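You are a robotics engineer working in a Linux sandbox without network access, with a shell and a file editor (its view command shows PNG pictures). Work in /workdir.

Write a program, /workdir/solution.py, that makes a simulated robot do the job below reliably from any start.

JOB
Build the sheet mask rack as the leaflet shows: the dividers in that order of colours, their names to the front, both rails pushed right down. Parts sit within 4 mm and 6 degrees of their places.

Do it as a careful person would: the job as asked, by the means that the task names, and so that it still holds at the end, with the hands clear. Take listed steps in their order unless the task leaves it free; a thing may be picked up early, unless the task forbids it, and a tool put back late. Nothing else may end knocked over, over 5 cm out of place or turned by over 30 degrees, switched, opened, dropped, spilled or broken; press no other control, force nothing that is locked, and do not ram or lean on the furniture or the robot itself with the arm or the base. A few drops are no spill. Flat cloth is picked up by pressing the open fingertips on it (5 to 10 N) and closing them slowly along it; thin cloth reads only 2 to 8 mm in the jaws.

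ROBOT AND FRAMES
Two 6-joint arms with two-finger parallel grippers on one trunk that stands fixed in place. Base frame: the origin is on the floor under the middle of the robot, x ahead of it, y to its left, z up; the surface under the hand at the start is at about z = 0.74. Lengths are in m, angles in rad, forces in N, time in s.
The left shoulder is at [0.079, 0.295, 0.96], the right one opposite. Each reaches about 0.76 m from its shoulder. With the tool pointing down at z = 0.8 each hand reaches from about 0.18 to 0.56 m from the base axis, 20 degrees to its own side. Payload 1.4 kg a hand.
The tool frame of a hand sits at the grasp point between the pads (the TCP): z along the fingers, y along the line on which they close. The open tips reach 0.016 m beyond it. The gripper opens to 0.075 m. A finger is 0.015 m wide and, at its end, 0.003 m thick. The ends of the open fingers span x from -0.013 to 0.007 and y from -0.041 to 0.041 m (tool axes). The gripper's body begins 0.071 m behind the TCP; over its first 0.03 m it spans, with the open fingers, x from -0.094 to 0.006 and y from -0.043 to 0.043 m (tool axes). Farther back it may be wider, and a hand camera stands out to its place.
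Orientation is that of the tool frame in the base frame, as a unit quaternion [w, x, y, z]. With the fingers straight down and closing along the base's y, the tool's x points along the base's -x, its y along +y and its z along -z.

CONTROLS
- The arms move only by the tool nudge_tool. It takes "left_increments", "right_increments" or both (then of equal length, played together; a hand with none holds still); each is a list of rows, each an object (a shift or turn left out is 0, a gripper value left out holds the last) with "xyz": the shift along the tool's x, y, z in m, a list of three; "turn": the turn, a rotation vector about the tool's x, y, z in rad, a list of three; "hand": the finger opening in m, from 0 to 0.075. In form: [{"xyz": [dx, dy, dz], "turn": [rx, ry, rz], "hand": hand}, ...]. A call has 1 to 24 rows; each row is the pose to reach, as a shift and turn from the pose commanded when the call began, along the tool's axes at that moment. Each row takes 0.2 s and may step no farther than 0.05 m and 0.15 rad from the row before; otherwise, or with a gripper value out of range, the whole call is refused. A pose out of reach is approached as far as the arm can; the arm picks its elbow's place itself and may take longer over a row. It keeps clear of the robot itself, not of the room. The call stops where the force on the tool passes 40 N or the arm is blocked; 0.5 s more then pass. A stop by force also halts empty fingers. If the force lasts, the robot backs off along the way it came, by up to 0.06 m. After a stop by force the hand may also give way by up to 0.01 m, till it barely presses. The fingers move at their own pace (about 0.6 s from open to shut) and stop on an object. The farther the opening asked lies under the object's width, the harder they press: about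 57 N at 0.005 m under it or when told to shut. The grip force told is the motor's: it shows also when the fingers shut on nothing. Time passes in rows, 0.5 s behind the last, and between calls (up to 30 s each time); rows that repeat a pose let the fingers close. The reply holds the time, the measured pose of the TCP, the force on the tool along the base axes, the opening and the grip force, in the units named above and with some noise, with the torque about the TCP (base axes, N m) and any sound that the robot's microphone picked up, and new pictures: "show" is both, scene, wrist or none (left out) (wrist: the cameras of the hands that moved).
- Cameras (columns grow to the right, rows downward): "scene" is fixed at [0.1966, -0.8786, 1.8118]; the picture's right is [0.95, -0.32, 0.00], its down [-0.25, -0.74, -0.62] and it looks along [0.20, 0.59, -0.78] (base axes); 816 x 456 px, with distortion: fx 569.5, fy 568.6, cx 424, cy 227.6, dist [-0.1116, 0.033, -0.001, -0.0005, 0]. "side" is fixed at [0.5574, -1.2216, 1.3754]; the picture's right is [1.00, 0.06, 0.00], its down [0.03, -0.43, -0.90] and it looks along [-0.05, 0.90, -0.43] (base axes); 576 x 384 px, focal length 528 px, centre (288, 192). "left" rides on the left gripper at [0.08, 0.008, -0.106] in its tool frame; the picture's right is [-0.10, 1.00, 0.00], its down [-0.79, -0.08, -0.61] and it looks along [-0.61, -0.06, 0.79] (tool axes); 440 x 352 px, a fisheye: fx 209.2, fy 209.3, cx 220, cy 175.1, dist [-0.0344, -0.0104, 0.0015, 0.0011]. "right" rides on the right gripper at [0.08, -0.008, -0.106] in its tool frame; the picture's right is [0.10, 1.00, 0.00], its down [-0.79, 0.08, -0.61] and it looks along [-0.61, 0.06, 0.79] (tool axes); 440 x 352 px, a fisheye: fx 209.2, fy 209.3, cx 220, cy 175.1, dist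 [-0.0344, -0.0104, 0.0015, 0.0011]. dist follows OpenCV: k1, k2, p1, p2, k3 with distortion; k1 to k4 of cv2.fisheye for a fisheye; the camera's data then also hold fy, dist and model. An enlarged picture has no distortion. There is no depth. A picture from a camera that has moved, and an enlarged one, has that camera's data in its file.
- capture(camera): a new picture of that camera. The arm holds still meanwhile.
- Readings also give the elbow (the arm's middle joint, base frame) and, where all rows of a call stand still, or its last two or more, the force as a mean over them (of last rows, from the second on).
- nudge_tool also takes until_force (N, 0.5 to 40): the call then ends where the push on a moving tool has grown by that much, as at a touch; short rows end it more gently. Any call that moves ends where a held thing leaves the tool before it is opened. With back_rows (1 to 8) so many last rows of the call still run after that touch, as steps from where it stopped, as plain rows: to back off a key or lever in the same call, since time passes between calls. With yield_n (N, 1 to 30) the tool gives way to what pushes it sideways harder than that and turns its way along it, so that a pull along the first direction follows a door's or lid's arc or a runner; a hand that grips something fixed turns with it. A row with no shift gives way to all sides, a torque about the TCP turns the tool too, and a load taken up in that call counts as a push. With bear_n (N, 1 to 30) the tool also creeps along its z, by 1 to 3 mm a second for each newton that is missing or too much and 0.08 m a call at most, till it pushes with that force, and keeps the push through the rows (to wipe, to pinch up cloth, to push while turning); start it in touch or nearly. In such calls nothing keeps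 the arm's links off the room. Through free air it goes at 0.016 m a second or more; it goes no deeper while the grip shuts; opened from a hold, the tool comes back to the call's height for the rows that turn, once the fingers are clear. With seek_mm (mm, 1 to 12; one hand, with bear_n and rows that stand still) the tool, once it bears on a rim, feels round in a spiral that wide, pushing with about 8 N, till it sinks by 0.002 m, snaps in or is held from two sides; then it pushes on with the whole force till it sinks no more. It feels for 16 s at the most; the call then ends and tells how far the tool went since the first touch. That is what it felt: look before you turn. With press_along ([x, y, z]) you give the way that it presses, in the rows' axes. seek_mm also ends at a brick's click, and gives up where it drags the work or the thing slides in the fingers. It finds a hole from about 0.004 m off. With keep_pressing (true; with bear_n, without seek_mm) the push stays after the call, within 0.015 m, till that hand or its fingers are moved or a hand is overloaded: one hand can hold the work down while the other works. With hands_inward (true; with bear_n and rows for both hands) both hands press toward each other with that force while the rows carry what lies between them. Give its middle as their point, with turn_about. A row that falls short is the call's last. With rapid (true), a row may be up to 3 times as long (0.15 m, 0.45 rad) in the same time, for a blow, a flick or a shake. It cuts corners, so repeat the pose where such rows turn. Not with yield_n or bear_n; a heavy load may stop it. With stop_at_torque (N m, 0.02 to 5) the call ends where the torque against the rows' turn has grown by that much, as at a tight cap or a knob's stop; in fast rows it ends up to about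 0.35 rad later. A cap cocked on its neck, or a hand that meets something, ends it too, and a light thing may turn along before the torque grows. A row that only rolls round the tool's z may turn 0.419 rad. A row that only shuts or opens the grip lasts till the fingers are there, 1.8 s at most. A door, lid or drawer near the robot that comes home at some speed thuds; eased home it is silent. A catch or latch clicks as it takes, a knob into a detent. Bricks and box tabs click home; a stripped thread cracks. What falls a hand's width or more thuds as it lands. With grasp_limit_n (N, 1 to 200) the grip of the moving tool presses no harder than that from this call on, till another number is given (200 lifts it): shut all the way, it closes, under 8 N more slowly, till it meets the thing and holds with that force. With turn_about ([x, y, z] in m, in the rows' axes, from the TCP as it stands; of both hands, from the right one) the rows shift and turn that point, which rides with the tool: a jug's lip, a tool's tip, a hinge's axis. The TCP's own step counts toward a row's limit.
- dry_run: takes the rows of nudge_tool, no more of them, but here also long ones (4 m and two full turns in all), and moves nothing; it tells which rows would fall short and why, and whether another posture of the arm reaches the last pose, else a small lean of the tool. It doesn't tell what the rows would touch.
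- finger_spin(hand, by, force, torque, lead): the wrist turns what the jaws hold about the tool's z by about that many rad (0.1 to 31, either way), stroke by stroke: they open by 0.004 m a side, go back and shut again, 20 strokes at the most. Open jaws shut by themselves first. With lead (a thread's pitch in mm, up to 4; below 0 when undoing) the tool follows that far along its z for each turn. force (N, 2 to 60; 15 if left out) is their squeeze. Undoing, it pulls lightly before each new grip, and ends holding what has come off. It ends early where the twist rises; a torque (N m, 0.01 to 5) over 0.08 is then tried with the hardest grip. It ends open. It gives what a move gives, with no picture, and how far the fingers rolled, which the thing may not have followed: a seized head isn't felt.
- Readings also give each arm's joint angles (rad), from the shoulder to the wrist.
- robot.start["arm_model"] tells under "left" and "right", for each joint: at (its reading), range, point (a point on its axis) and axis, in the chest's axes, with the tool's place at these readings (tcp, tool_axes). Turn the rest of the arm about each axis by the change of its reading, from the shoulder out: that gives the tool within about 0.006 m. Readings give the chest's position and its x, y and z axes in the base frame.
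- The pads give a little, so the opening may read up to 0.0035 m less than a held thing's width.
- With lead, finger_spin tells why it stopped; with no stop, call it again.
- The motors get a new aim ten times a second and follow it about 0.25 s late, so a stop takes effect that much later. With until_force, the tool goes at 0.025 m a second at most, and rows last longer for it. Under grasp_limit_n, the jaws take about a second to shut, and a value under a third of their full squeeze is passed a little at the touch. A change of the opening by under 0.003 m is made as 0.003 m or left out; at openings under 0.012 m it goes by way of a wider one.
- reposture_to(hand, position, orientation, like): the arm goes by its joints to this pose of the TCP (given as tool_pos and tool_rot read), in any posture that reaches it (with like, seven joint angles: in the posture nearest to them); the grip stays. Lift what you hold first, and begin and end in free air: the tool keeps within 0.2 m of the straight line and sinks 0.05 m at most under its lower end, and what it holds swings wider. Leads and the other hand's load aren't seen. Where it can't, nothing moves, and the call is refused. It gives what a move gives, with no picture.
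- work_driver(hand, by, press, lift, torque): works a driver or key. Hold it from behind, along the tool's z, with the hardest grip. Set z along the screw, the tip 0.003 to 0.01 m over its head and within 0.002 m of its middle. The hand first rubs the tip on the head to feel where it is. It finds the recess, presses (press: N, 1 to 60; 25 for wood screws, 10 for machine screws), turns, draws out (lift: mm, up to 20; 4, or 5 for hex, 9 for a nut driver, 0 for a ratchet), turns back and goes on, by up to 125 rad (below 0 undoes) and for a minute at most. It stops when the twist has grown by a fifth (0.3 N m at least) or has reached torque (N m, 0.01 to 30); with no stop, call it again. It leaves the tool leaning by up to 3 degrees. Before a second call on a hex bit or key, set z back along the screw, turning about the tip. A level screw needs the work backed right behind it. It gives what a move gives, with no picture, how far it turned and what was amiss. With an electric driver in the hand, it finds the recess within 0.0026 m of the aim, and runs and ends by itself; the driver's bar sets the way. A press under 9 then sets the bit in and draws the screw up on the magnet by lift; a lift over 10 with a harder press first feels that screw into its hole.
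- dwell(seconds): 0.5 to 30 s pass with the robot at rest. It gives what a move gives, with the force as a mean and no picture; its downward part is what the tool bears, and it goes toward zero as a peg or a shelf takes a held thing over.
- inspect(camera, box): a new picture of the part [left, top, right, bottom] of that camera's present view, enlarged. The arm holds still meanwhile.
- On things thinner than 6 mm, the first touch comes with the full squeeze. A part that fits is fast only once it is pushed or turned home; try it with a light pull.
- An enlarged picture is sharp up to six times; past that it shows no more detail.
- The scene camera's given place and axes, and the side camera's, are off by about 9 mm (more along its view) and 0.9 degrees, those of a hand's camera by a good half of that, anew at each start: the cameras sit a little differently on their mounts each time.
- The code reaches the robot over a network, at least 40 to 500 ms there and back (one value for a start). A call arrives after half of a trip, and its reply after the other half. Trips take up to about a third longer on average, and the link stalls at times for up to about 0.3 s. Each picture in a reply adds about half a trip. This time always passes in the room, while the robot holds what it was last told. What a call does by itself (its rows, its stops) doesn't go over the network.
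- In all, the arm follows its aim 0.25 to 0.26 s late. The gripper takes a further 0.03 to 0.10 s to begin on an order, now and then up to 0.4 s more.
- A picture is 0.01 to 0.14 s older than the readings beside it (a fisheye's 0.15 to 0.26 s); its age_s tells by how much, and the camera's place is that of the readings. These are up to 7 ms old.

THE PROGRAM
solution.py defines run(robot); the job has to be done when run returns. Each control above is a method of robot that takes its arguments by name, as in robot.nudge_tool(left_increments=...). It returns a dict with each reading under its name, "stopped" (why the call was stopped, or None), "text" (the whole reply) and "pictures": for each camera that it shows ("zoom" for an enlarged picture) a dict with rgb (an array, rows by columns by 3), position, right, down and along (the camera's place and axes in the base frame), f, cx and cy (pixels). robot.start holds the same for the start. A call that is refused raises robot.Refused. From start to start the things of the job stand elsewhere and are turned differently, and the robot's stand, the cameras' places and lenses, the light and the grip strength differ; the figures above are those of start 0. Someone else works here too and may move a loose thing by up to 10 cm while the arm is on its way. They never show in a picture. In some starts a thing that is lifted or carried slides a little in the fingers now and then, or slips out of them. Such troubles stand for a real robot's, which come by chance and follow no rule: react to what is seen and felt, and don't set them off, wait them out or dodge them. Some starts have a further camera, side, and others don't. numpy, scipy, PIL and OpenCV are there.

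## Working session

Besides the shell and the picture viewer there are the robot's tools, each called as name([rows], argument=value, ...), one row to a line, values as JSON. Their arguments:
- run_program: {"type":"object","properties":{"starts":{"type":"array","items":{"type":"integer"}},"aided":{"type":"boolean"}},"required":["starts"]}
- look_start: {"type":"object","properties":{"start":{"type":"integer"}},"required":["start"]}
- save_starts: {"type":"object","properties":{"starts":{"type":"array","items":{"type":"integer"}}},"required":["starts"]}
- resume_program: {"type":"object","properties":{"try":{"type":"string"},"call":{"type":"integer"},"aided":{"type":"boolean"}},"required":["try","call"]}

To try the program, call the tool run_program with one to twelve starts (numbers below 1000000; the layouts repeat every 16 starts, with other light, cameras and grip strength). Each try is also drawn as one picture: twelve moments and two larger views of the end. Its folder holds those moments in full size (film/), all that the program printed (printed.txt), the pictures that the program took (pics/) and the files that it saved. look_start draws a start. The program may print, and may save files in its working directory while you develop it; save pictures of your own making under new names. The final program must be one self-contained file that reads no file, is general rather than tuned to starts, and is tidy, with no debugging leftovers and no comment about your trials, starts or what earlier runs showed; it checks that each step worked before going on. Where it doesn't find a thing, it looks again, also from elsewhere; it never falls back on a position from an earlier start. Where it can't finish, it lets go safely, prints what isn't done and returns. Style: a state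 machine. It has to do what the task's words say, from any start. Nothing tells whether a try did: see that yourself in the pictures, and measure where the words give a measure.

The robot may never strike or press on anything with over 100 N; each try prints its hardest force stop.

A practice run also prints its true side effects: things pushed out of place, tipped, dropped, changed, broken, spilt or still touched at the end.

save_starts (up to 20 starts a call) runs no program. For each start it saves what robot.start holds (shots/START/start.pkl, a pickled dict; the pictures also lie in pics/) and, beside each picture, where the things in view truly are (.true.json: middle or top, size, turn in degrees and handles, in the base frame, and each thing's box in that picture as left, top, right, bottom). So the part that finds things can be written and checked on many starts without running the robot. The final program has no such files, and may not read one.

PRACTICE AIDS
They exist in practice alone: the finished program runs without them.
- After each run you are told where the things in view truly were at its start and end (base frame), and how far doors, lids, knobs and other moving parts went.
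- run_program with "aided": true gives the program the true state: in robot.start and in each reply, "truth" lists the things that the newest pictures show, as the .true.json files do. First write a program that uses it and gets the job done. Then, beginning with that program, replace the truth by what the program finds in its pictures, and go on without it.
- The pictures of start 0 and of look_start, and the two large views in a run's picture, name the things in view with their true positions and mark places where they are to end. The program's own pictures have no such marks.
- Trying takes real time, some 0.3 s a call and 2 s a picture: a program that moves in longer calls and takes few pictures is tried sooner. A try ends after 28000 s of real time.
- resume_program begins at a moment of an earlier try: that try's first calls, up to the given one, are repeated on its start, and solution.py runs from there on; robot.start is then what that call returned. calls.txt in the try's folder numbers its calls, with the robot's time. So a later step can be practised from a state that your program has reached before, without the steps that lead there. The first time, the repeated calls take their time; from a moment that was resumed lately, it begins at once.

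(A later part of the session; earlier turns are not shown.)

```bash
cd /workdir && cat src/a_geometry.py src/b_shapes.py
```

```text
"""Builds the sheet mask rack.

The hand cameras keep a model of the table up to date by fitting the parts' edges to their
pictures. The right hand sets every part while the left hand watches from the side; parts from
the left tray are handed over first. Every part's frame has x to the back, y to the left, z up.
"""
import itertools
from collections import Counter
from contextlib import contextmanager, suppress
from functools import cache
from operator import itemgetter

import cv2
import numpy as np
from scipy.optimize import linear_sum_assignment
from scipy.sparse.csgraph import dijkstra
from scipy.spatial.transform import Rotation

MM = 0.001
DEG = np.pi / 180
EX, EY, EZ = np.eye(3)
TABLE = 0.74


# ---------------------------------------------------------------------------------- geometry

def frame(position=(0, 0, 0), turn=(0, 0, 0)):
    """The pose with this position and rotation vector."""
    pose = np.eye(4)
    pose[:3, :3] = Rotation.from_rotvec(turn).as_matrix()
    pose[:3, 3] = position
    return pose


def from_axes(position, *axes):
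    u, _, vt = np.linalg.svd(np.column_stack(axes))
    pose = frame(position)
    pose[:3, :3] = u @ vt
    return pose


def invert(pose):
    return np.linalg.inv(pose)


def transform(pose, points):
    """Points through one pose, or through each of a stack of poses."""
    points = np.asarray(points, float)
    origin = pose[..., :3, 3] if points.ndim == 1 else pose[..., None, :3, 3]
    return points @ np.swapaxes(pose[..., :3, :3], -1, -2) + origin


def difference(a, b):
    """Shift and turn that lead from pose a to pose b, along a's axes."""
    step = invert(a) @ b
    return np.r_[step[:3, 3], Rotation.from_matrix(step[:3, :3]).as_rotvec()]


def moved(pose, step):
    return pose @ frame(step[:3], step[3:])


def shifted(pose, shift):
    """The pose shifted along the room's axes."""
    return frame(shift) @ pose


def unit(vectors):
    return vectors / np.maximum(np.linalg.norm(vectors, axis=-1, keepdims=True), 1e-12)


def upright(pose):
    """The pose with its z axis set straight up."""
    left = unit(pose[:3, 1] * [1, 1, 0])
    return from_axes(pose[:3, 3], np.cross(left, EZ), left, EZ)


def spread(shift, turn):
    """Six standard deviations, given in millimetres and degrees."""
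    return np.r_[np.broadcast_to(shift, 3) * MM, np.broadcast_to(turn, 3) * DEG]


def tool_pose(position, heading, lean):
    """Fingers down, the camera's side towards heading, the tips swung away from it by lean."""
    return frame(position, EZ * heading) @ frame(turn=EY * lean) @ frame(turn=EX * np.pi)


# ------------------------------------------------------------------------------------ shapes

OUTLINE, DARK, SEAM = range(3)
EDGE_STEP = 4 * MM
BACK_OFF = frame(EZ * -45 * MM)


def box_distance(points, low, high):
    beyond = np.maximum(np.multiply(low, MM) - points, points - np.multiply(high, MM))
    return np.linalg.norm(np.maximum(beyond, 0), axis=-1) + np.minimum(beyond.max(-1), 0)


def rod_distance(points, a, b, radius):
    along = b - a
    share = np.clip(((points - a) * along).sum(-1) / (along * along).sum(-1), 0, 1)
    return np.linalg.norm(points - a - share[..., None] * along, axis=-1) - radius


def lattice(*axes):
    return np.array(list(itertools.product(*axes)), float)


class Shape:
    """A rigid form: edges to look for, a signed distance and points on its surface.

    Measures are given in millimetres and kept in metres.
    """

    def __init__(self, low, high):
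        self.low, self.high = np.multiply(low, MM), np.multiply(high, MM)
        self.edges = np.zeros((0, 14))
        self.surface = self.face = np.zeros((0, 3))

    def add_edge(self, a, b, face, other_face, kind=OUTLINE, weight=1.0):
        a, b = np.multiply(a, MM), np.multiply(b, MM)
        length = np.linalg.norm(b - a)
        count = max(1, round(length / EDGE_STEP))
        points = a + (np.arange(count)[:, None] + 0.5) / count * (b - a)
        rest = np.r_[(b - a) / count, face, other_face, kind, weight]
        self.edges = np.vstack([self.edges, np.c_[points, np.tile(rest, (count, 1))]])

    def add_loop(self, corners, face, kind=OUTLINE, weight=1.0, inward=False):
        """The edges round a face; the corners run anticlockwise about the face's normal."""
        corners = np.asarray(corners, float)
        for a, b in zip(corners, np.roll(corners, -1, 0)):
            side = unit(np.cross(b - a, face))
            self.add_edge(a, b, face, -side if inward else side, kind, weight)

    def backed_off(self, grips):
        """The poses from which the hand goes straight to these grips on the shape."""
        return grips @ BACK_OFF


class Board(Shape):
    """A flat part: an outline in y and z, with a thickness along x."""

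    CELL, BORDER = 0.5, 30

    def __init__(self, outline, thickness):
        self.outline = outline = np.array(outline, float)
        half = thickness / 2
        super().__init__([-half, *outline.min(0)], [half, *outline.max(0)])
        self.add_loop(np.insert(outline, 0, half, 1), EX)
        self.add_loop(np.insert(outline, 0, -half, 1)[::-1], -EX)
        sides = unit(np.cross(np.insert(np.roll(outline, -1, 0) - outline, 0, 0, 1), EX))
        for corner, before, after in zip(outline, np.roll(sides, 1, 0), sides):
            if np.cross(before, after)[0] > 0.5:
                self.add_edge([-half, *corner], [half, *corner], before, after)
        self.origin = outline.min(0) - self.BORDER
        mask = np.zeros(((np.ptp(outline, axis=0) + 2 * self.BORDER) / self.CELL).astype(int)[::-1], np.uint8)
        cv2.fillPoly(mask, [np.round((outline - self.origin) / self.CELL).astype(np.int32)], 1)
        outside, inside = (cv2.distanceTransform(m, cv2.DIST_L2, 5) for m in (1 - mask, mask))
        self.field = (outside - inside + 0.5) * self.CELL * MM
        grid = lattice([0], np.arange(-96, 97, 12) * MM, np.arange(6, 135, 12) * MM)
        rim = self.edges[self.edges[:, 6] > 0.9, :3][::2] * [0, 1, 1]
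        self.face = grid[self.face_distance(grid) < -2 * MM]
        self.surface = np.vstack([rim, self.face])

    def face_distance(self, points):
        cell = (points[..., 1:] / MM - self.origin) / self.CELL
        index = np.clip(np.round(cell), 0, np.array(self.field.shape[::-1]) - 1).astype(int)
        return self.field[index[..., 1], index[..., 0]] + np.abs(cell - index).max(-1).round() * self.CELL * MM

    def distance(self, points):
        return np.maximum(np.abs(points[..., 0]) - self.high[0], self.face_distance(points))

    def backed_off(self, grips):
        """Back along the fingers or straight up, whichever takes them off the faces sooner."""
        ways = np.stack([-grips[:, :3, 2], np.tile(EZ, (len(grips), 1))], 1)
        shifts = np.hstack([ways * step * MM for step in range(45, 131, 5)])
        outline = transform(grips, FingerShape.RIM)
        free = self.face_distance(outline[:, None] + shifts[:, :, None]).min(2) > 6 * MM
        poses = grips.copy()
        poses[:, :3, 3] += shifts[np.arange(len(grips)), free.argmax(1)]
        return poses


def plate_shape(shoulder, tab=None):
    side = [(79, 0), (79, 70), (73, 70), (73, 62), (60, 62), (60, 68), (58, 72),
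            (58, shoulder - 4), (54, shoulder)]
    top = [] if tab is None else [(tab + 19, shoulder), (tab + 17, shoulder + 18),
                                  (tab - 17, shoulder + 18), (tab - 19, shoulder)]
    return Board(side + top + [(-y, z) for y, z in side[::-1]], 4)


GROOVES = np.arange(84, -85, -28)


def rail_shape():
    notch = [(-5.3, 0), (-2.35, 4.5), (-2.35, 11), (2.35, 11), (2.35, 4.5), (5.3, 0)]
    teeth = [(y + dy, z) for y in GROOVES[::-1] for dy, z in notch]
    return Board([(-97, 4.5), (-94, 0)] + teeth + [(94, 0), (97, 4.5), (97, 23), (-97, 23)], 12)


class BaseShape(Shape):
    # Where plates stand, the height of its outline, and where a fingertip pulls and pushes it.
    SLOTS, FLOOR, TOP = GROOVES * MM, 7 * MM, 23 * MM
    HOOKS = np.array([(-84, 0, 16), (-110, 0, 12)]) * MM

    def __init__(self):
        super().__init__([-104, -90, 0], [104, 90, 23])
        corners = np.array([(104, 90), (-104, 90), (-104, -90), (104, -90)])
        self.add_loop(np.insert(corners, 2, 23, 1), EZ, weight=1.5)
        self.add_loop(np.insert(corners, 2, 0, 1)[::-1], -EZ, weight=0.5)
        for x, side in itertools.product(GROOVES, (-1, 1)):
            wall = x + side * 2.35
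            self.add_edge([wall, -78, 21.5], [wall, 78, 21.5], EZ, -side * EX, DARK, 0.7)
            self.add_edge([x - 2, side * 80, 21.5], [x + 2, side * 80, 21.5], EZ, -side * EY, DARK, 2)
        self.surface = lattice(np.linspace(-104, 104, 12), np.linspace(-90, 90, 10), [23]) * MM
        self.face = lattice(GROOVES[1:] + 14, range(-70, 71, 20), [23]) * MM

    def distance(self, points):
        return box_distance(points, [-104, -90, -50], [104, 90, 21.4])


class TrayShape(Shape):
    """A tray with its slotted block, which is taken to span the slots that were seen in use."""

    SLOTS, FLOOR, TOP = np.array([105, 60, 15, -30]) * MM, 4 * MM, 12 * MM
    HOOKS = np.array([(-131, 0, 7.5), (131, 0, 7.5)]) * MM

    def __init__(self, used=frozenset()):
        super().__init__([-140, -115, 0], [140, 115, 20])
        self.used = used
        self.add_loop(self.ring(0, 12), EZ)
        self.add_loop(self.ring(2.5, 12), EZ, SEAM, 0.5, inward=True)
        self.add_loop(self.ring(0, 0)[::-1], -EZ, weight=0.5)
        self.surface = self.edges[self.edges[:, 12] == SEAM, :3][::3]
        self.face = lattice(range(-125, 126, 25), [-100, -85, -60, 60, 85, 100], [4]) * MM
        if not used:  # Plates that are not known yet may hide the middle of the rear rim.
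            self.edges = self.edges[(self.edges[:, 0] < 100 * MM) | (np.abs(self.edges[:, 1]) > 100 * MM)]
        front, back = min(used or self.SLOTS) / MM - 13, max(used or self.SLOTS) / MM + 13
        self.block = [front, -51, 0], [back, 51, 16.8]
        for height in (4, 19) if used else ():
            self.add_loop([(back, 51, height), (front, 51, height), (front, -51, height), (back, -51, height)], EZ, SEAM)
        for x, side in itertools.product(used, (-1, 1)):
            wall = x / MM + side * 2.5
            self.add_edge([wall, -49, 17], [wall, 49, 17], EZ, -side * EX, DARK)

    @staticmethod
    def ring(inset, height, radius=12):
        angles = np.radians(np.repeat([0, 90, 180, 270], 3) + np.tile([0, 45, 90], 4))
        centres = np.repeat([(1, 1), (-1, 1), (-1, -1), (1, -1)], 3, 0) * [140 - radius, 115 - radius]
        return np.insert(centres + (radius - inset) * np.c_[np.cos(angles), np.sin(angles)], 2, height, 1)

    def distance(self, points):
        dish = np.maximum(box_distance(points, [-139, -114, -50], [139, 114, 12]),
                          -box_distance(points, [-137, -112, 4], [137, 112, 90]))
        return np.minimum(dish, box_distance(points, *self.block))


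class FingerShape(Shape):
    """One finger, its pad at y = 0 and its back on the given side."""

    PROFILE = np.array([(-96, -55), (-75, -51), (-57, -43), (-45, -32), (-5, 16)])
    BACK = np.array([(-53, 25.5), (-15, 8), (16, 3.3)])
    RIM = np.vstack([np.linspace([-5, 0, 16], [-57, 0, -43], 6), np.linspace([7, 0, 16], [7, 0, -40], 4)]) * MM

    def __init__(self, side):
        super().__init__([-96, min(0, 26 * side), -64], [7, max(0, 26 * side), 16])
        self.side = side
        outline = [([6, 0.8, 14.7], [6, 2.2, 14.7], -EZ, 6), ([6, 2.35, 13], [7, 6.4, -13], -EY, 1.5),
                   ([7, 6.4, -13], [8.5, 20.8, -50], -EY, 0.7), ([-9, -0.4, 13], [-48, 1.9, -30], EY, 0.5)]
        mirror = np.array([1, side, 1])
        for a, b, dark_side, weight in outline:
            self.add_edge(a * mirror, b * mirror, unit(EX - EZ), dark_side * mirror, DARK, weight)
        profile = np.vstack([self.PROFILE, [(-25, -8), (7, 16), (7, -15), (7, -53)]])
        thickness = np.interp(profile[:, 1], *self.BACK.T)
        self.surface = np.vstack([np.insert(profile, 1, y, 1) for y in (0, side * thickness)]) * MM

    def distance(self, points):
        x, y, z = np.moveaxis(points / MM, -1, 0)
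        profile = np.maximum.reduce([x - 7, -96 - x, z - 16, -64 - z,
                                     0.7 * (z - np.interp(x, *self.PROFILE.T))])
        across = np.maximum(-self.side * y, 0.92 * (self.side * y - np.interp(z, *self.BACK.T)))
        return np.maximum(profile, across) * MM


class PalmShape(Shape):
    """The gripper's body with its motors and the camera on its stalk."""

    RODS = np.array([[-44, 0, -100, -44, 0, -175], [-20, 0, -126, 80, 0, -126],
                     [89, -3, -121, 89, 3, -121]]).reshape(3, 2, 3) * MM
    RADII = np.array([33, 6, 17]) * MM

    def __init__(self):
        super().__init__([-96, -42, -208], [106, 42, -64])
        self.surface = np.vstack([lattice([-96, -44, 7], [-42, 0, 42], [-88, -64]),
                                  lattice([-72, -16], [-20, 20], [-120, -155, -190]),
                                  lattice([77, 103], [-15, 15], [-135, -108]),
                                  [(20, 0, -126), (50, 0, -126)]]) * MM

    def distance(self, points):
        rods = [rod_distance(points, a, b, radius) for (a, b), radius in zip(self.RODS, self.RADII)]
        return np.minimum.reduce(rods + [box_distance(points, [-96, -42, -88], [7, 42, -64])])


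GRIPPER = (FingerShape, PalmShape)


class Body:
    """A thing of the model, placed relative to the body that carries it."""

    def __init__(self, name, shape=None, colour=None, parent=None, local=np.eye(4)):
        self.name, self.shape, self.colour = name, shape, colour
        self.parent, self.local = parent, local

    @property
    def pose(self):
        return self.local if self.parent is None else self.parent.pose @ self.local

    @property
    def rest_pose(self):
        """The pose that counts for keeping clear of it."""
        return self.pose

    @contextmanager
    def imagined_at(self, local):
        before, self.local = self.local, local
        try:
            yield
        finally:
            self.local = before

    def attach(self, parent):
        self.local = self.pose if parent is None else invert(parent.pose) @ self.pose
        self.parent = parent

    def rides_on(self, body):
        return self is body or (self.parent is not None and self.parent.rides_on(body))

    def blocks(self, eye, points, margin):
        """Which of the points this body hides from the eye."""
        into = invert(self.pose)
        eye = transform(into, eye)
        rays = transform(into, points) - eye
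        rays[rays == 0] = 1e-9
        near, far = (self.shape.low - margin - eye) / rays, (self.shape.high + margin - eye) / rays
        enter = np.maximum(np.minimum(near, far).max(1), 0.04 / np.linalg.norm(rays, axis=1))
        leave = np.minimum(np.maximum(near, far).min(1), 1 - 2 * MM / np.linalg.norm(rays, axis=1))
        hit = enter < leave
        steps = np.linspace(enter[hit], leave[hit], 8 if isinstance(self.shape, Board) else 24)
        hit[hit] = (self.shape.distance(eye + steps[..., None] * rays[hit]) < margin).any(0)
        return hit


def places_of(*bodies):
    return {body: body.local for body in bodies}


def restore(places):
    for body, local in places.items():
        body.local = local


def keep_best(trials):
    """Restores the places of the best of these (score, places) pairs and returns its score."""
    score, places = max(trials, key=itemgetter(0))
    restore(places)
    return score
```

```bash
cd /workdir && cat src/c_vision.py src/d_arm.py
```

```text
# ------------------------------------------------------------------------------------ vision

# The stretch of log chroma (red over green, blue over both) that each colour covers from its
# palest to its fullest, and the darkest and brightest it gets.
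COLOURS = {
    "white": ((-0.02, -0.02), (0.05, -0.15), 35, 255),
    "grey": ((0.02, -0.08), (0.06, -0.17), 45, 255),
    "wood": ((0.17, -0.38), (0.30, -0.75), 25, 255),
    "olive": ((0.12, -0.28), (0.28, -0.85), 0, 95),
    "honey": ((0.18, -0.65), (0.30, -1.90), 15, 255),
    "pomegranate": ((0.24, -0.14), (0.90, -0.08), 15, 255),
    "aloe": ((-0.12, -0.22), (-1.10, -0.32), 10, 255),
    "cucumber": ((-0.14, -0.10), (-1.50, 0.58), 10, 255),
    "blueberry": ((0.00, 0.05), (-0.35, 0.85), 10, 255),
}
TRAY_TINT = np.exp([0.06, 0.02, -0.08])


def likeness(rgb, colour):
    """From 0 to 1: how much each pixel is of that colour."""
    if colour is None:
        return np.ones(rgb.shape[:-1])
    pale, full, darkest, brightest = COLOURS[colour]
    red, green, blue = np.moveaxis(np.log(rgb + 6), -1, 0)
    chroma = np.stack([red - green, blue - (red + green) / 2], -1)
    miss = rod_distance(chroma, np.array(pale), np.array(full), 0)
    tolerance = 0.07 + 0.12 * np.linalg.norm(chroma - COLOURS["white"][1], axis=-1)
    light = rgb.mean(-1)
    outside = np.maximum(np.maximum(darkest - light, light - brightest), 0)
    return np.exp(-(miss / tolerance) ** 2 - (outside / 20) ** 2)


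class Camera(Body):
    """A camera on a hand; its gains take the colour cast out of its pictures."""

    gains = np.ones(3, np.float32)


class View:
    """One picture, taken by a camera of the model."""

    def __init__(self, picture, camera):
        self.camera = camera
        self.rgb = cv2.GaussianBlur(picture["rgb"] * camera.gains, (0, 0), 0.7)
        self.size = np.array(self.rgb.shape[1::-1])
        self.focal = np.array([picture["f"], picture.get("fy", picture["f"])])
        self.centre = np.array([picture["cx"], picture["cy"]])
        self.bend = picture.get("dist")

    def project(self, points):
        """The pixels of points in the room; what the lens cannot see lands far outside."""
        local = transform(invert(self.camera.pose), points)
        off_axis = np.maximum(np.linalg.norm(local[..., :2], axis=-1), 1e-9)
        angle = np.arctan2(off_axis, local[..., 2])
        if self.bend is None:
            radius = np.tan(np.minimum(angle, 1.5))
        else:
            radius = angle * np.polyval([*self.bend[::-1], 1], angle ** 2) + 10 * (angle > 1.03)
        return local[..., :2] * (radius / off_axis)[..., None] * self.focal + self.centre

    def contains(self, pixels, border=2):
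        return ((pixels > border) & (pixels < self.size - 1 - border)).all(-1)

    def sample(self, pixels, image=None):
        return cv2.remap(self.rgb if image is None else image, pixels.astype(np.float32), None,
                         cv2.INTER_LINEAR, borderMode=cv2.BORDER_REPLICATE)

    def hidden(self, points, bodies, owner=None):
        eye = self.camera.pose[:3, 3]
        hidden = np.zeros(len(points), bool)
        for body in bodies:
            gripper = isinstance(body.shape, GRIPPER)
            margin = -0.4 * MM if body is owner else 1.5 * MM if gripper else 0.0
            hidden[~hidden] = body.blocks(eye, points[~hidden], margin)
        return hidden

    def colours(self, body, points, bodies):
        """The colours of those of a body's points that are in sight."""
        points = transform(body.pose, points)
        pixels = self.project(points)
        return self.sample(pixels[None])[0][self.contains(pixels) & ~self.hidden(points, bodies, body)]


class Traces:
    """Points on the model's edges in one view, and the picture's edges that lie across them."""

    KEPT = 6

    def __init__(self, view, body, bodies):
        self.view, self.body = view, body
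        pose, edges = body.pose, body.shape.edges
        points = transform(pose, edges[:, :3])
        step, face, other = (edges[:, i:i + 3] @ pose[:3, :3].T for i in (3, 6, 9))
        sight = unit(view.camera.pose[:3, 3] - points)
        facing, other_facing = (face * sight).sum(1), (other * sight).sum(1)
        pixels = view.project(points)
        kind = edges[:, 12]
        keep = np.where(kind == OUTLINE, np.maximum(facing, other_facing) > 0, facing > 0.3)
        keep &= view.contains(pixels, 4)
        keep[keep] = ~view.hidden(points[keep], bodies, body)
        self.kind = np.where((kind == OUTLINE) & (np.minimum(facing, other_facing) > 0), SEAM, kind)[keep]
        self.points, self.pixels = points[keep], pixels[keep]
        slopes = np.stack([view.project(self.points + axis * 1e-5) - self.pixels for axis in np.eye(3)], -1) / 1e-5
        along = np.einsum("nij,nj->ni", slopes, step[keep])
        outward = np.where(kind[:, None] == DARK, other, face + other)[keep]
        self.across = unit(along[:, ::-1] * [1, -1])
        self.across *= np.sign(np.einsum("ni,nij,nj->n", self.across, slopes, outward) + 1e-9)[:, None]
        self.slope = np.einsum("ni,nij->nj", self.across, slopes)
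        self.weight = edges[keep, 13] * np.minimum(np.linalg.norm(along, axis=1) / 6, 1)
        self.weight *= np.where(self.kind == SEAM, 0.4, 1)

    def leverage(self, body):
        """Pixels across the edges for each of the body's six motions."""
        sign = int(self.body.rides_on(body)) - int(self.view.camera.rides_on(body))
        pose = body.pose
        moment = np.cross(self.points - pose[:3, 3], self.slope)
        return sign * np.hstack([self.slope @ pose[:3, :3], moment @ pose[:3, :3]])

    def search(self, reach):
        """The offsets and strengths of the best picture edges within reach of each point."""
        taps = np.arange(-reach - 4, reach + 5)
        line = self.pixels[:, None] + taps[:, None] * self.across[:, None]
        along = self.across[:, None, ::-1] * [1, -1]
        rgb = sum(self.view.sample(line + k * along) for k in (-1.5, 0, 1.5)) / 3
        change = rgb[:, 5:-3] - rgb[:, 3:-5]
        steep = np.where(self.kind[:, None] == DARK, np.maximum(-change.mean(2), 0),
                         np.sqrt((change ** 2).mean(2)))
        contrast = np.maximum(steep - 1.5, 0) / (rgb[:, 4:-4].mean(2) + 15)
        like = likeness(rgb, self.body.colour)
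        inner, outer = like[:, 2:-6], like[:, 7:-1]
        strength = contrast / (contrast + 0.07) * np.select(
            [self.kind[:, None] == OUTLINE, self.kind[:, None] == SEAM],
            [(0.45 + 0.55 * inner) * (1 - 0.4 * outer), 0.45 + 0.55 * np.minimum(inner, outer)],
            contrast / (contrast + 0.1) * 1.3)
        before, here, after = steep[:, :-2], steep[:, 1:-1], steep[:, 2:]
        peak = (here > before) & (here >= after) & self.view.contains(line[:, 5:-5])
        offsets = taps[5:-5] + 0.5 * (after - before) / np.maximum(2 * here - before - after, 1e-6) * peak
        strength = strength[:, 1:-1] * peak
        best = np.argsort(-strength * (1 - 0.3 * np.abs(offsets) / reach), axis=1)[:, :self.KEPT]
        return np.take_along_axis(offsets, best, 1), np.take_along_axis(strength, best, 1)


def agreement(offsets, strengths, shift, width):
    return strengths * np.exp(-0.5 * ((offsets - shift[:, None]) / width) ** 2)


def scatter_search(lever, weight, offsets, strengths, reach):
    """The motion (in standard deviations) that lays most edges right, by the cross-entropy method."""
    random = np.random.default_rng(0)
    bins = np.arange(-reach, reach + 1)
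    gains, directions = np.linalg.eigh((lever * weight[:, None]).T @ lever / weight.sum())
    directions = directions[:, gains > 0.05]
    if not directions.size:
        return np.zeros(lever.shape[1])
    lever = (lever @ directions).astype(np.float32)
    mean, cover = np.zeros(directions.shape[1]), np.eye(directions.shape[1]) * 1.3
    for width in np.geomspace(max(reach / 7, 2), 1.5, 8):
        table = (strengths[..., None] * np.exp(-0.5 * ((offsets[..., None] - bins) / width) ** 2)).max(1)
        table[:, [0, -1]] = 0
        table = (table * weight[:, None]).astype(np.float32)
        trials = random.multivariate_normal(mean, cover, 500)
        trials[0] = mean
        index = np.clip(trials.astype(np.float32) @ lever.T + (reach + 0.5), 0, 2 * reach).astype(np.int32)
        score = table.ravel()[index + np.arange(len(table)) * len(bins)].sum(1) / weight.sum()
        elite = trials[np.argsort(0.001 * (trials ** 2).sum(1) - score)[:40]]
        mean, cover = elite[:15].mean(0), 0.25 * cover + np.atleast_2d(np.cov(elite.T))
    return directions @ mean


def fit(views, bodies, targets, free, rough=True):
    """Moves the free bodies till the targets' edges lie on those of the pictures.

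    free maps each body to the standard deviations of its six motions.
    """
    origin = {body: body.local for body in free}
    sigma = np.concatenate(list(free.values()))
    for first in (rough, False, False):
        traces = [Traces(view, target, bodies) for view in views for target in targets]
        traces = [trace for trace in traces if trace.weight.sum() > 0.1]
        if not traces:
            return
        lever = np.vstack([np.hstack([trace.leverage(body) for body in free]) for trace in traces]) * sigma
        weight = np.concatenate([trace.weight for trace in traces])
        reach = int(np.clip(2.5 * np.percentile(np.linalg.norm(lever, axis=1), 90), 8, 48)) if first else 8
        offsets, strengths = (np.vstack(part) for part in zip(*(trace.search(reach) for trace in traces)))
        strayed = np.concatenate([difference(origin[body], body.local) for body in free]) / np.maximum(sigma, 1e-9)
        strayed[sigma == 0] = 0
        motion = scatter_search(lever, weight, offsets, strengths, reach) if first else np.zeros(len(sigma))
        for width in (3, 2.5, 2, 1.5, 1.2, 1, 1) if first else (1.5, 1.2, 1, 0.9, 0.9):
            votes = agreement(offsets, strengths, lever @ motion, width)
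            total = votes.sum(1)
            aim = (votes * offsets).sum(1) / (total + 1e-9)
            trust = weight * total / (total + 0.15) / width ** 2
            motion = np.linalg.solve((lever * trust[:, None]).T @ lever + np.eye(len(sigma)),
                                     lever.T @ (trust * aim) - strayed)
        for body, step in zip(free, (motion * sigma).reshape(-1, 6)):
            body.local = moved(body.local, step)


def support(views, bodies, targets):
    """How much of the targets' edges is in sight, and the share of it that the pictures bear out."""
    seen = matched = 0.0
    for view, target in itertools.product(views, targets):
        trace = Traces(view, target, bodies)
        if len(trace.weight):
            best = agreement(*trace.search(5), np.zeros(len(trace.weight)), 1.0).max(1)
            seen += trace.weight.sum()
            matched += trace.weight @ np.minimum(best / 0.2, 1)
    return seen, matched / (seen + 2)


def sweep(view, body, bodies, plane, extent, turns, count=3):
    """The likeliest poses of a body that can slide and turn in the x-y plane of a pose.

    The picture is laid out on that plane and matched with the body's edges and colour there.
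    """
    cell = 2 * MM
    into = invert(plane) @ body.pose
    edges = body.shape.edges
    points, steps = transform(into, edges[:, :3]), edges[:, 3:6] @ into[:3, :3].T
    flat = (np.abs(points[:, 2]) < 2.5 * MM) & (np.abs(steps[:, 2]) < 1 * MM)
    points, steps = points[flat, :2], steps[flat, :2]
    inside = transform(into, body.shape.face)[:, :2]
    half = int(np.linalg.norm(points, axis=1).max() / cell) + 3
    axes = [np.arange(-int(e / cell) - half, int(e / cell) + half + 1) * cell for e in extent]
    grid = transform(plane, np.stack([*np.meshgrid(*axes), np.zeros((len(axes[1]), len(axes[0])))], -1).reshape(-1, 3))
    pixels = view.project(grid)
    seen = view.contains(pixels)
    seen[seen] = ~view.hidden(grid[seen], [other for other in bodies if isinstance(other.shape, GRIPPER)])
    seen = cv2.erode(seen.reshape(len(axes[1]), -1).astype(np.float32), np.ones((3, 3)))
    rgb = view.sample(pixels.reshape(*seen.shape, 2))
    dx, dy = (cv2.Sobel(rgb, -1, *order) / 4 / (rgb.mean(2, keepdims=True) + 15) for order in ((1, 0), (0, 1)))
    grain = ((dx + 1j * dy) ** 2).mean(2)
    grain /= np.abs(grain) + 0.08 ** 2
    maps = np.dstack([grain.real, grain.imag, likeness(rgb, body.colour) - 0.3]) * seen[..., None]
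    maps = cv2.GaussianBlur(maps.astype(np.float32), (0, 0), 1.0)
    found = []
    for turn in turns:
        spin = frame(turn=EZ * turn)[:2, :2]
        model = -((steps @ spin.T) @ [1, 1j]) ** 2
        model /= np.abs(model) * len(model)
        template = np.zeros((2 * half + 1, 2 * half + 1, 3), np.float32)
        for channel, places, values in ((0, points, model.real), (1, points, model.imag), (2, inside, 0.5 / len(inside))):
            columns, rows = (np.round(places @ spin.T / cell).astype(int) + half).T
            np.add.at(template, (rows, columns, channel), values)
        _, score, _, (column, row) = cv2.minMaxLoc(cv2.matchTemplate(maps, template, cv2.TM_CCORR))
        found.append((score, axes[0][column + half], axes[1][row + half], turn))
    best = []
    for _, *place in sorted(found, reverse=True):
        if all((np.abs(np.subtract(place, other)) > [12 * MM, 12 * MM, 7 * DEG]).any() for other in best):
            best.append(place)
    return [plane @ frame([x, y, 0], EZ * turn) @ into for x, y, turn in best[:count]]


# -------------------------------------------------------------------------------------- arms

class Setback(Exception):
    """A step did not work out; the part at hand is begun anew."""


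class Kinematics:
    """Closed-form kinematics of one arm, for stacks of poses and of joint angles."""

    def __init__(self, start, side):
        model, used = start["arm_model"][side], [0, 1, 3, 4, 5, 6]
        chest = from_axes(start["chest position"], *start["chest axes"])
        self.zero, self.limits = np.array(model["at"])[used], np.array(model["range"])[used]
        self.points = transform(chest, np.array(model["point"])[used])
        self.axes = unit(np.array(model["axis"])[used] @ chest[:3, :3].T)
        self.tool = chest @ from_axes(model["tcp"], *model["tool_axes"])
        (tool,), (points,), (axes,) = self.forward(np.array([[0, 0, np.pi / 2, 0, np.pi / 2, 0]]))
        upper, fore = points[2] - points[1], points[3] - points[2]
        wrist = np.r_[points[4, :2], points[5, 2]]
        self.column = points[0, :2]
        self.shoulder = np.array([points[1, 0] - points[0, 0], points[1, 2]])
        self.lengths = np.hypot(*upper[::2]), np.hypot(*fore[::2]), wrist[0] - points[3, 0]
        self.slopes = np.arctan2(upper[2], upper[0]), np.arctan2(fore[2], fore[0])
        self.signs = np.sign([axes[0, 2], axes[4, 2], axes[5, 0]])
        self.wrist = transform(invert(tool), wrist)

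    def forward(self, joints):
        """The tool's poses, and a point on each joint's axis with that axis."""
        pose, points, axes = np.tile(np.eye(4), (len(joints), 1, 1)), [], []
        for angles, point, axis in zip((joints - self.zero).T, self.points, self.axes):
            points.append(transform(pose, point))
            axes.append(pose[:, :3, :3] @ axis)
            joint = np.tile(np.eye(4), (len(joints), 1, 1))
            joint[:, :3, :3] = Rotation.from_rotvec(angles[:, None] * axis).as_matrix()
            joint[:, :3, 3] = point - joint[:, :3, :3] @ point
            pose = pose @ joint
        return pose @ self.tool, np.stack(points, 1), np.stack(axes, 1)

    def inverse(self, poses):
        """Joint angles, and the reach that is left (below zero where a pose is out of reach)."""
        upper, fore, link = self.lengths
        wrist = transform(poses, self.wrist)
        dx, dy = (wrist[:, :2] - self.column).T
        swing = np.arctan2(dy, dx)
        cos, sin = np.cos(swing), np.sin(swing)
        x, z = poses[:, :3, 0], poses[:, :3, 2]
        pitch = np.arctan2(z[:, 2], z[:, 0] * cos + z[:, 1] * sin)
        pitch -= 2 * np.pi * (pitch > np.pi / 2)
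        out = np.hypot(dx, dy) - link * np.cos(pitch) - self.shoulder[0]
        up = wrist[:, 2] - link * np.sin(pitch) - self.shoulder[1]
        span = np.hypot(out, up)
        bend = np.arccos(np.clip((span ** 2 - upper ** 2 - fore ** 2) / (2 * upper * fore), -1, 1))
        lift = self.slopes[0] - np.arctan2(up, out) - np.arctan2(fore * np.sin(bend), upper + fore * np.cos(bend))
        elbow = bend - self.slopes[0] + self.slopes[1]
        sway = np.arcsin(np.clip(z[:, 1] * cos - z[:, 0] * sin, -1, 1))
        level = np.c_[np.sin(pitch) * cos, np.sin(pitch) * sin, -np.cos(pitch)]
        roll = np.arctan2((np.cross(level, x) * z).sum(1), (level * x).sum(1))
        joints = np.c_[self.signs[0] * swing, lift, np.pi / 2 + elbow, -pitch - lift - elbow,
                       np.pi / 2 + self.signs[1] * sway, self.signs[2] * roll]
        room = np.minimum(joints - self.limits[:, 0], self.limits[:, 1] - joints).min(1)
        return joints, np.minimum(upper + fore - span, 0.25 * (room - 0.03))


class Arm:
    """One arm with its hand in the model. Poses are true ones: the readings' error is learnt."""

    # Offsets of the joints, their sag, and the model's place against the robot's frame.
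    ERROR_SIZES = np.r_[np.array([1.5, 2, 2, 2, 2, 2, 0, 2, 2, 8, 4, 0]) * DEG, spread([10, 10, 4], [0.4, 0.4, 2.5])]
    LOOK_NOISE = spread(2, 0.5)

    def __init__(self, robot, side):
        self.robot, self.side = robot, side
        self.sign = 1 if side == "left" else -1
        self.kinematics = Kinematics(robot.start, side)
        self.hand = Body(side + " hand", PalmShape())
        self.fingers = [Body(side + " finger", FingerShape(s), parent=self.hand) for s in (-1, 1)]
        self.load, self.calibrated, self.fell_short = None, False, False
        self.lessons, self.last_look = [], None
        self.weights, self.cover = np.zeros(len(self.ERROR_SIZES)), np.eye(len(self.ERROR_SIZES))
        self.take_readings(robot.start)
        self.lens = robot.start["pictures"][side]
        mount = from_axes(*(self.lens[key] for key in ("position", "right", "down", "along")))
        self.camera = Camera(side + " camera", parent=self.hand, local=invert(self.read) @ mount)

    @property
    def pose(self):
        return self.hand.local

    def take_readings(self, reply):
        w, *xyz = reply[self.side + "_tool_rot"]
        self.read = frame(reply[self.side + "_tool_pos"], Rotation.from_quat([*xyz, w]).as_rotvec())
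        self.width, self.force = reply[self.side + "_grip_width"], np.array(reply[self.side + "_force"])
        self.hand.local = self.offset(self.read[None], self.error(self.read[None]))[0]
        for finger in self.fingers:
            finger.local = frame(EY * finger.shape.side * self.width / 2)

    @staticmethod
    def offset(poses, errors):
        result = poses.copy()
        result[:, :3, 3] += errors[:, :3]
        result[:, :3, :3] = Rotation.from_rotvec(errors[:, 3:]).as_matrix() @ poses[:, :3, :3]
        return result

    def error_terms(self, poses):
        _, points, axes = self.kinematics.forward(self.kinematics.inverse(poses)[0])
        tip, mass = poses[:, None, :3, 3], transform(poses, [-0.044, 0, -0.12])[:, None]
        joints = np.concatenate([np.cross(axes, tip - points), axes], 2)
        sag = joints * (np.cross(mass - points, -EZ) * axes).sum(2)[..., None]
        place = np.tile(np.eye(6), (len(poses), 1, 1))
        place[:, 3:, :3] = np.cross(np.eye(3), tip - [0.45, -0.1, TABLE])
        return np.swapaxes(np.concatenate([joints, sag, place], 1), 1, 2) * self.ERROR_SIZES

    def nearness(self, poses):
        """From 1 at the pose of the last look to 0 far from it."""
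        if self.last_look is None:
            return np.zeros(len(poses))
        gap = poses[:, :3] - self.last_look[0][:3]
        return np.exp(-(gap[:, :, 3] ** 2).sum(1) / 0.15 ** 2 - (gap[:, :, :3] ** 2).sum((1, 2)) / 0.7 ** 2)

    def error(self, poses):
        rest = 0 if self.last_look is None else self.nearness(poses)[:, None] * self.last_look[1]
        return self.error_terms(poses) @ self.weights + rest

    def doubt(self):
        return self.doubt_at(self.read)

    def doubt_at(self, pose):
        """How far the hand may be from where the model has it."""
        terms = self.error_terms(pose[None])[0]
        variance = np.diag(terms @ self.cover @ terms.T) + 2 * self.LOOK_NOISE ** 2
        size = np.sqrt(variance.reshape(2, 3).mean(1)).repeat(3)
        return np.maximum(size * np.sqrt(1 - self.nearness(pose[None])[0]), spread(1.5, 0.4))

    def learn(self):
        """Takes the hand's pose in the model, as a look has just found it, for the true one."""
        error = np.r_[self.pose[:3, 3] - self.read[:3, 3],
                      Rotation.from_matrix(self.pose[:3, :3] @ self.read[:3, :3].T).as_rotvec()]
        terms = self.error_terms(self.read[None])[0]
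        if self.nearness(self.read[None])[0] > 0.9:
            self.lessons.pop()
        self.lessons.append(np.c_[terms, error] / self.LOOK_NOISE[:, None])
        table = np.vstack(self.lessons[-25:])
        self.cover = np.linalg.inv(table[:, :-1].T @ table[:, :-1] + np.eye(len(self.weights)))
        self.weights = self.cover @ table[:, :-1].T @ table[:, -1]
        self.last_look = self.read, error - terms @ self.weights

    def as_read(self, poses):
        """What the readings will say when the hand truly is at these poses."""
        read = poses = np.array(poses)
        for _ in range(3):
            read = self.offset(poses, -self.error(read))
        return read

    def solve(self, poses):
        return self.kinematics.inverse(self.as_read(poses))

    def poses_at(self, joints):
        read = self.kinematics.forward(joints)[0]
        return self.offset(read, self.error(read))

    def rods(self, poses):
        """Ends and radii of the elbow, the forearm and the wrist's motors."""
        _, points, axes = self.kinematics.forward(self.kinematics.inverse(poses)[0])
        wrist = transform(poses, self.kinematics.wrist)
        return [(points[:, 2], 0.6 * points[:, 2] + 0.4 * points[:, 1], 0.07), (points[:, 2], points[:, 3], 0.038),
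                (points[:, 3] - 0.015 * axes[:, 3], points[:, 3] + 0.015 * axes[:, 3], 0.038),
                (wrist - 0.012 * axes[:, 4], wrist + 0.064 * axes[:, 4], 0.036)]

    def run(self, rows, **options):
        reply = self.robot.nudge_tool(**{self.side + "_increments": rows}, **options)
        self.take_readings(reply)
        self.fell_short = any("out of reach" in key for key in reply)
        return reply

    def move(self, *poses, pace=25 * MM, rest=1, **options):
        """Goes through the poses in straight lines. Returns why it was stopped, if it was."""
        path = [self.read]
        for goal in self.as_read(poses):
            origin = path[-1]
            step = difference(origin, goal)
            count = max(1, int(np.ceil(max(np.linalg.norm(step[:3]) / pace, np.linalg.norm(step[3:]) / 0.11) - 0.05)))
            path += [moved(origin, step * (k + 1) / count) for k in range(count)]
        path = path[1:] + path[-1:] * rest
        for first in range(0, len(path), 20):
            steps = [difference(self.read, pose) for pose in path[first:first + 20]]
            if np.linalg.norm(steps[0][:3]) > 0.048 or np.linalg.norm(steps[0][3:]) > 0.145:
                return "fell behind"
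            reply = self.run([{"xyz": step[:3].tolist(), "turn": step[3:].tolist()} for step in steps], **options)
            if reply["stopped"]:
                return reply["stopped"]
        return None

    def home_in(self, goal, tolerance):
        """Moves to the goal, and again as long as the joints' friction leaves the hand short of it."""
        for _ in range(2):
            stopped = self.move(goal, pace=12 * MM, rest=4)
            if stopped or (np.abs(difference(goal, self.pose)) < tolerance).all():
                return stopped
        return None

    def grip(self, opening, force=200):
        if abs(opening - self.width) > 1.5 * MM:
            self.run([{"hand": float(opening)}] * 3, grasp_limit_n=force)

    def take(self, part):
        """Shuts the fingers on the part, which lines up with the pads."""
        self.grip(0)
        if not self.feels(part):
            return False
        local = invert(self.pose) @ part.pose
        normal, left = EY * np.sign(local[1, 0]), unit(local[:3, 1] * [1, 0, 1])
        part.parent, self.load = self.hand, part
        part.local = from_axes(local[:3, 3] * [1, 0, 1], normal, left, np.cross(normal, left))
        return True

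    def feels(self, part):
        return -2.6 * MM < self.width - 2 * part.shape.high[0] < 1.5 * MM
```

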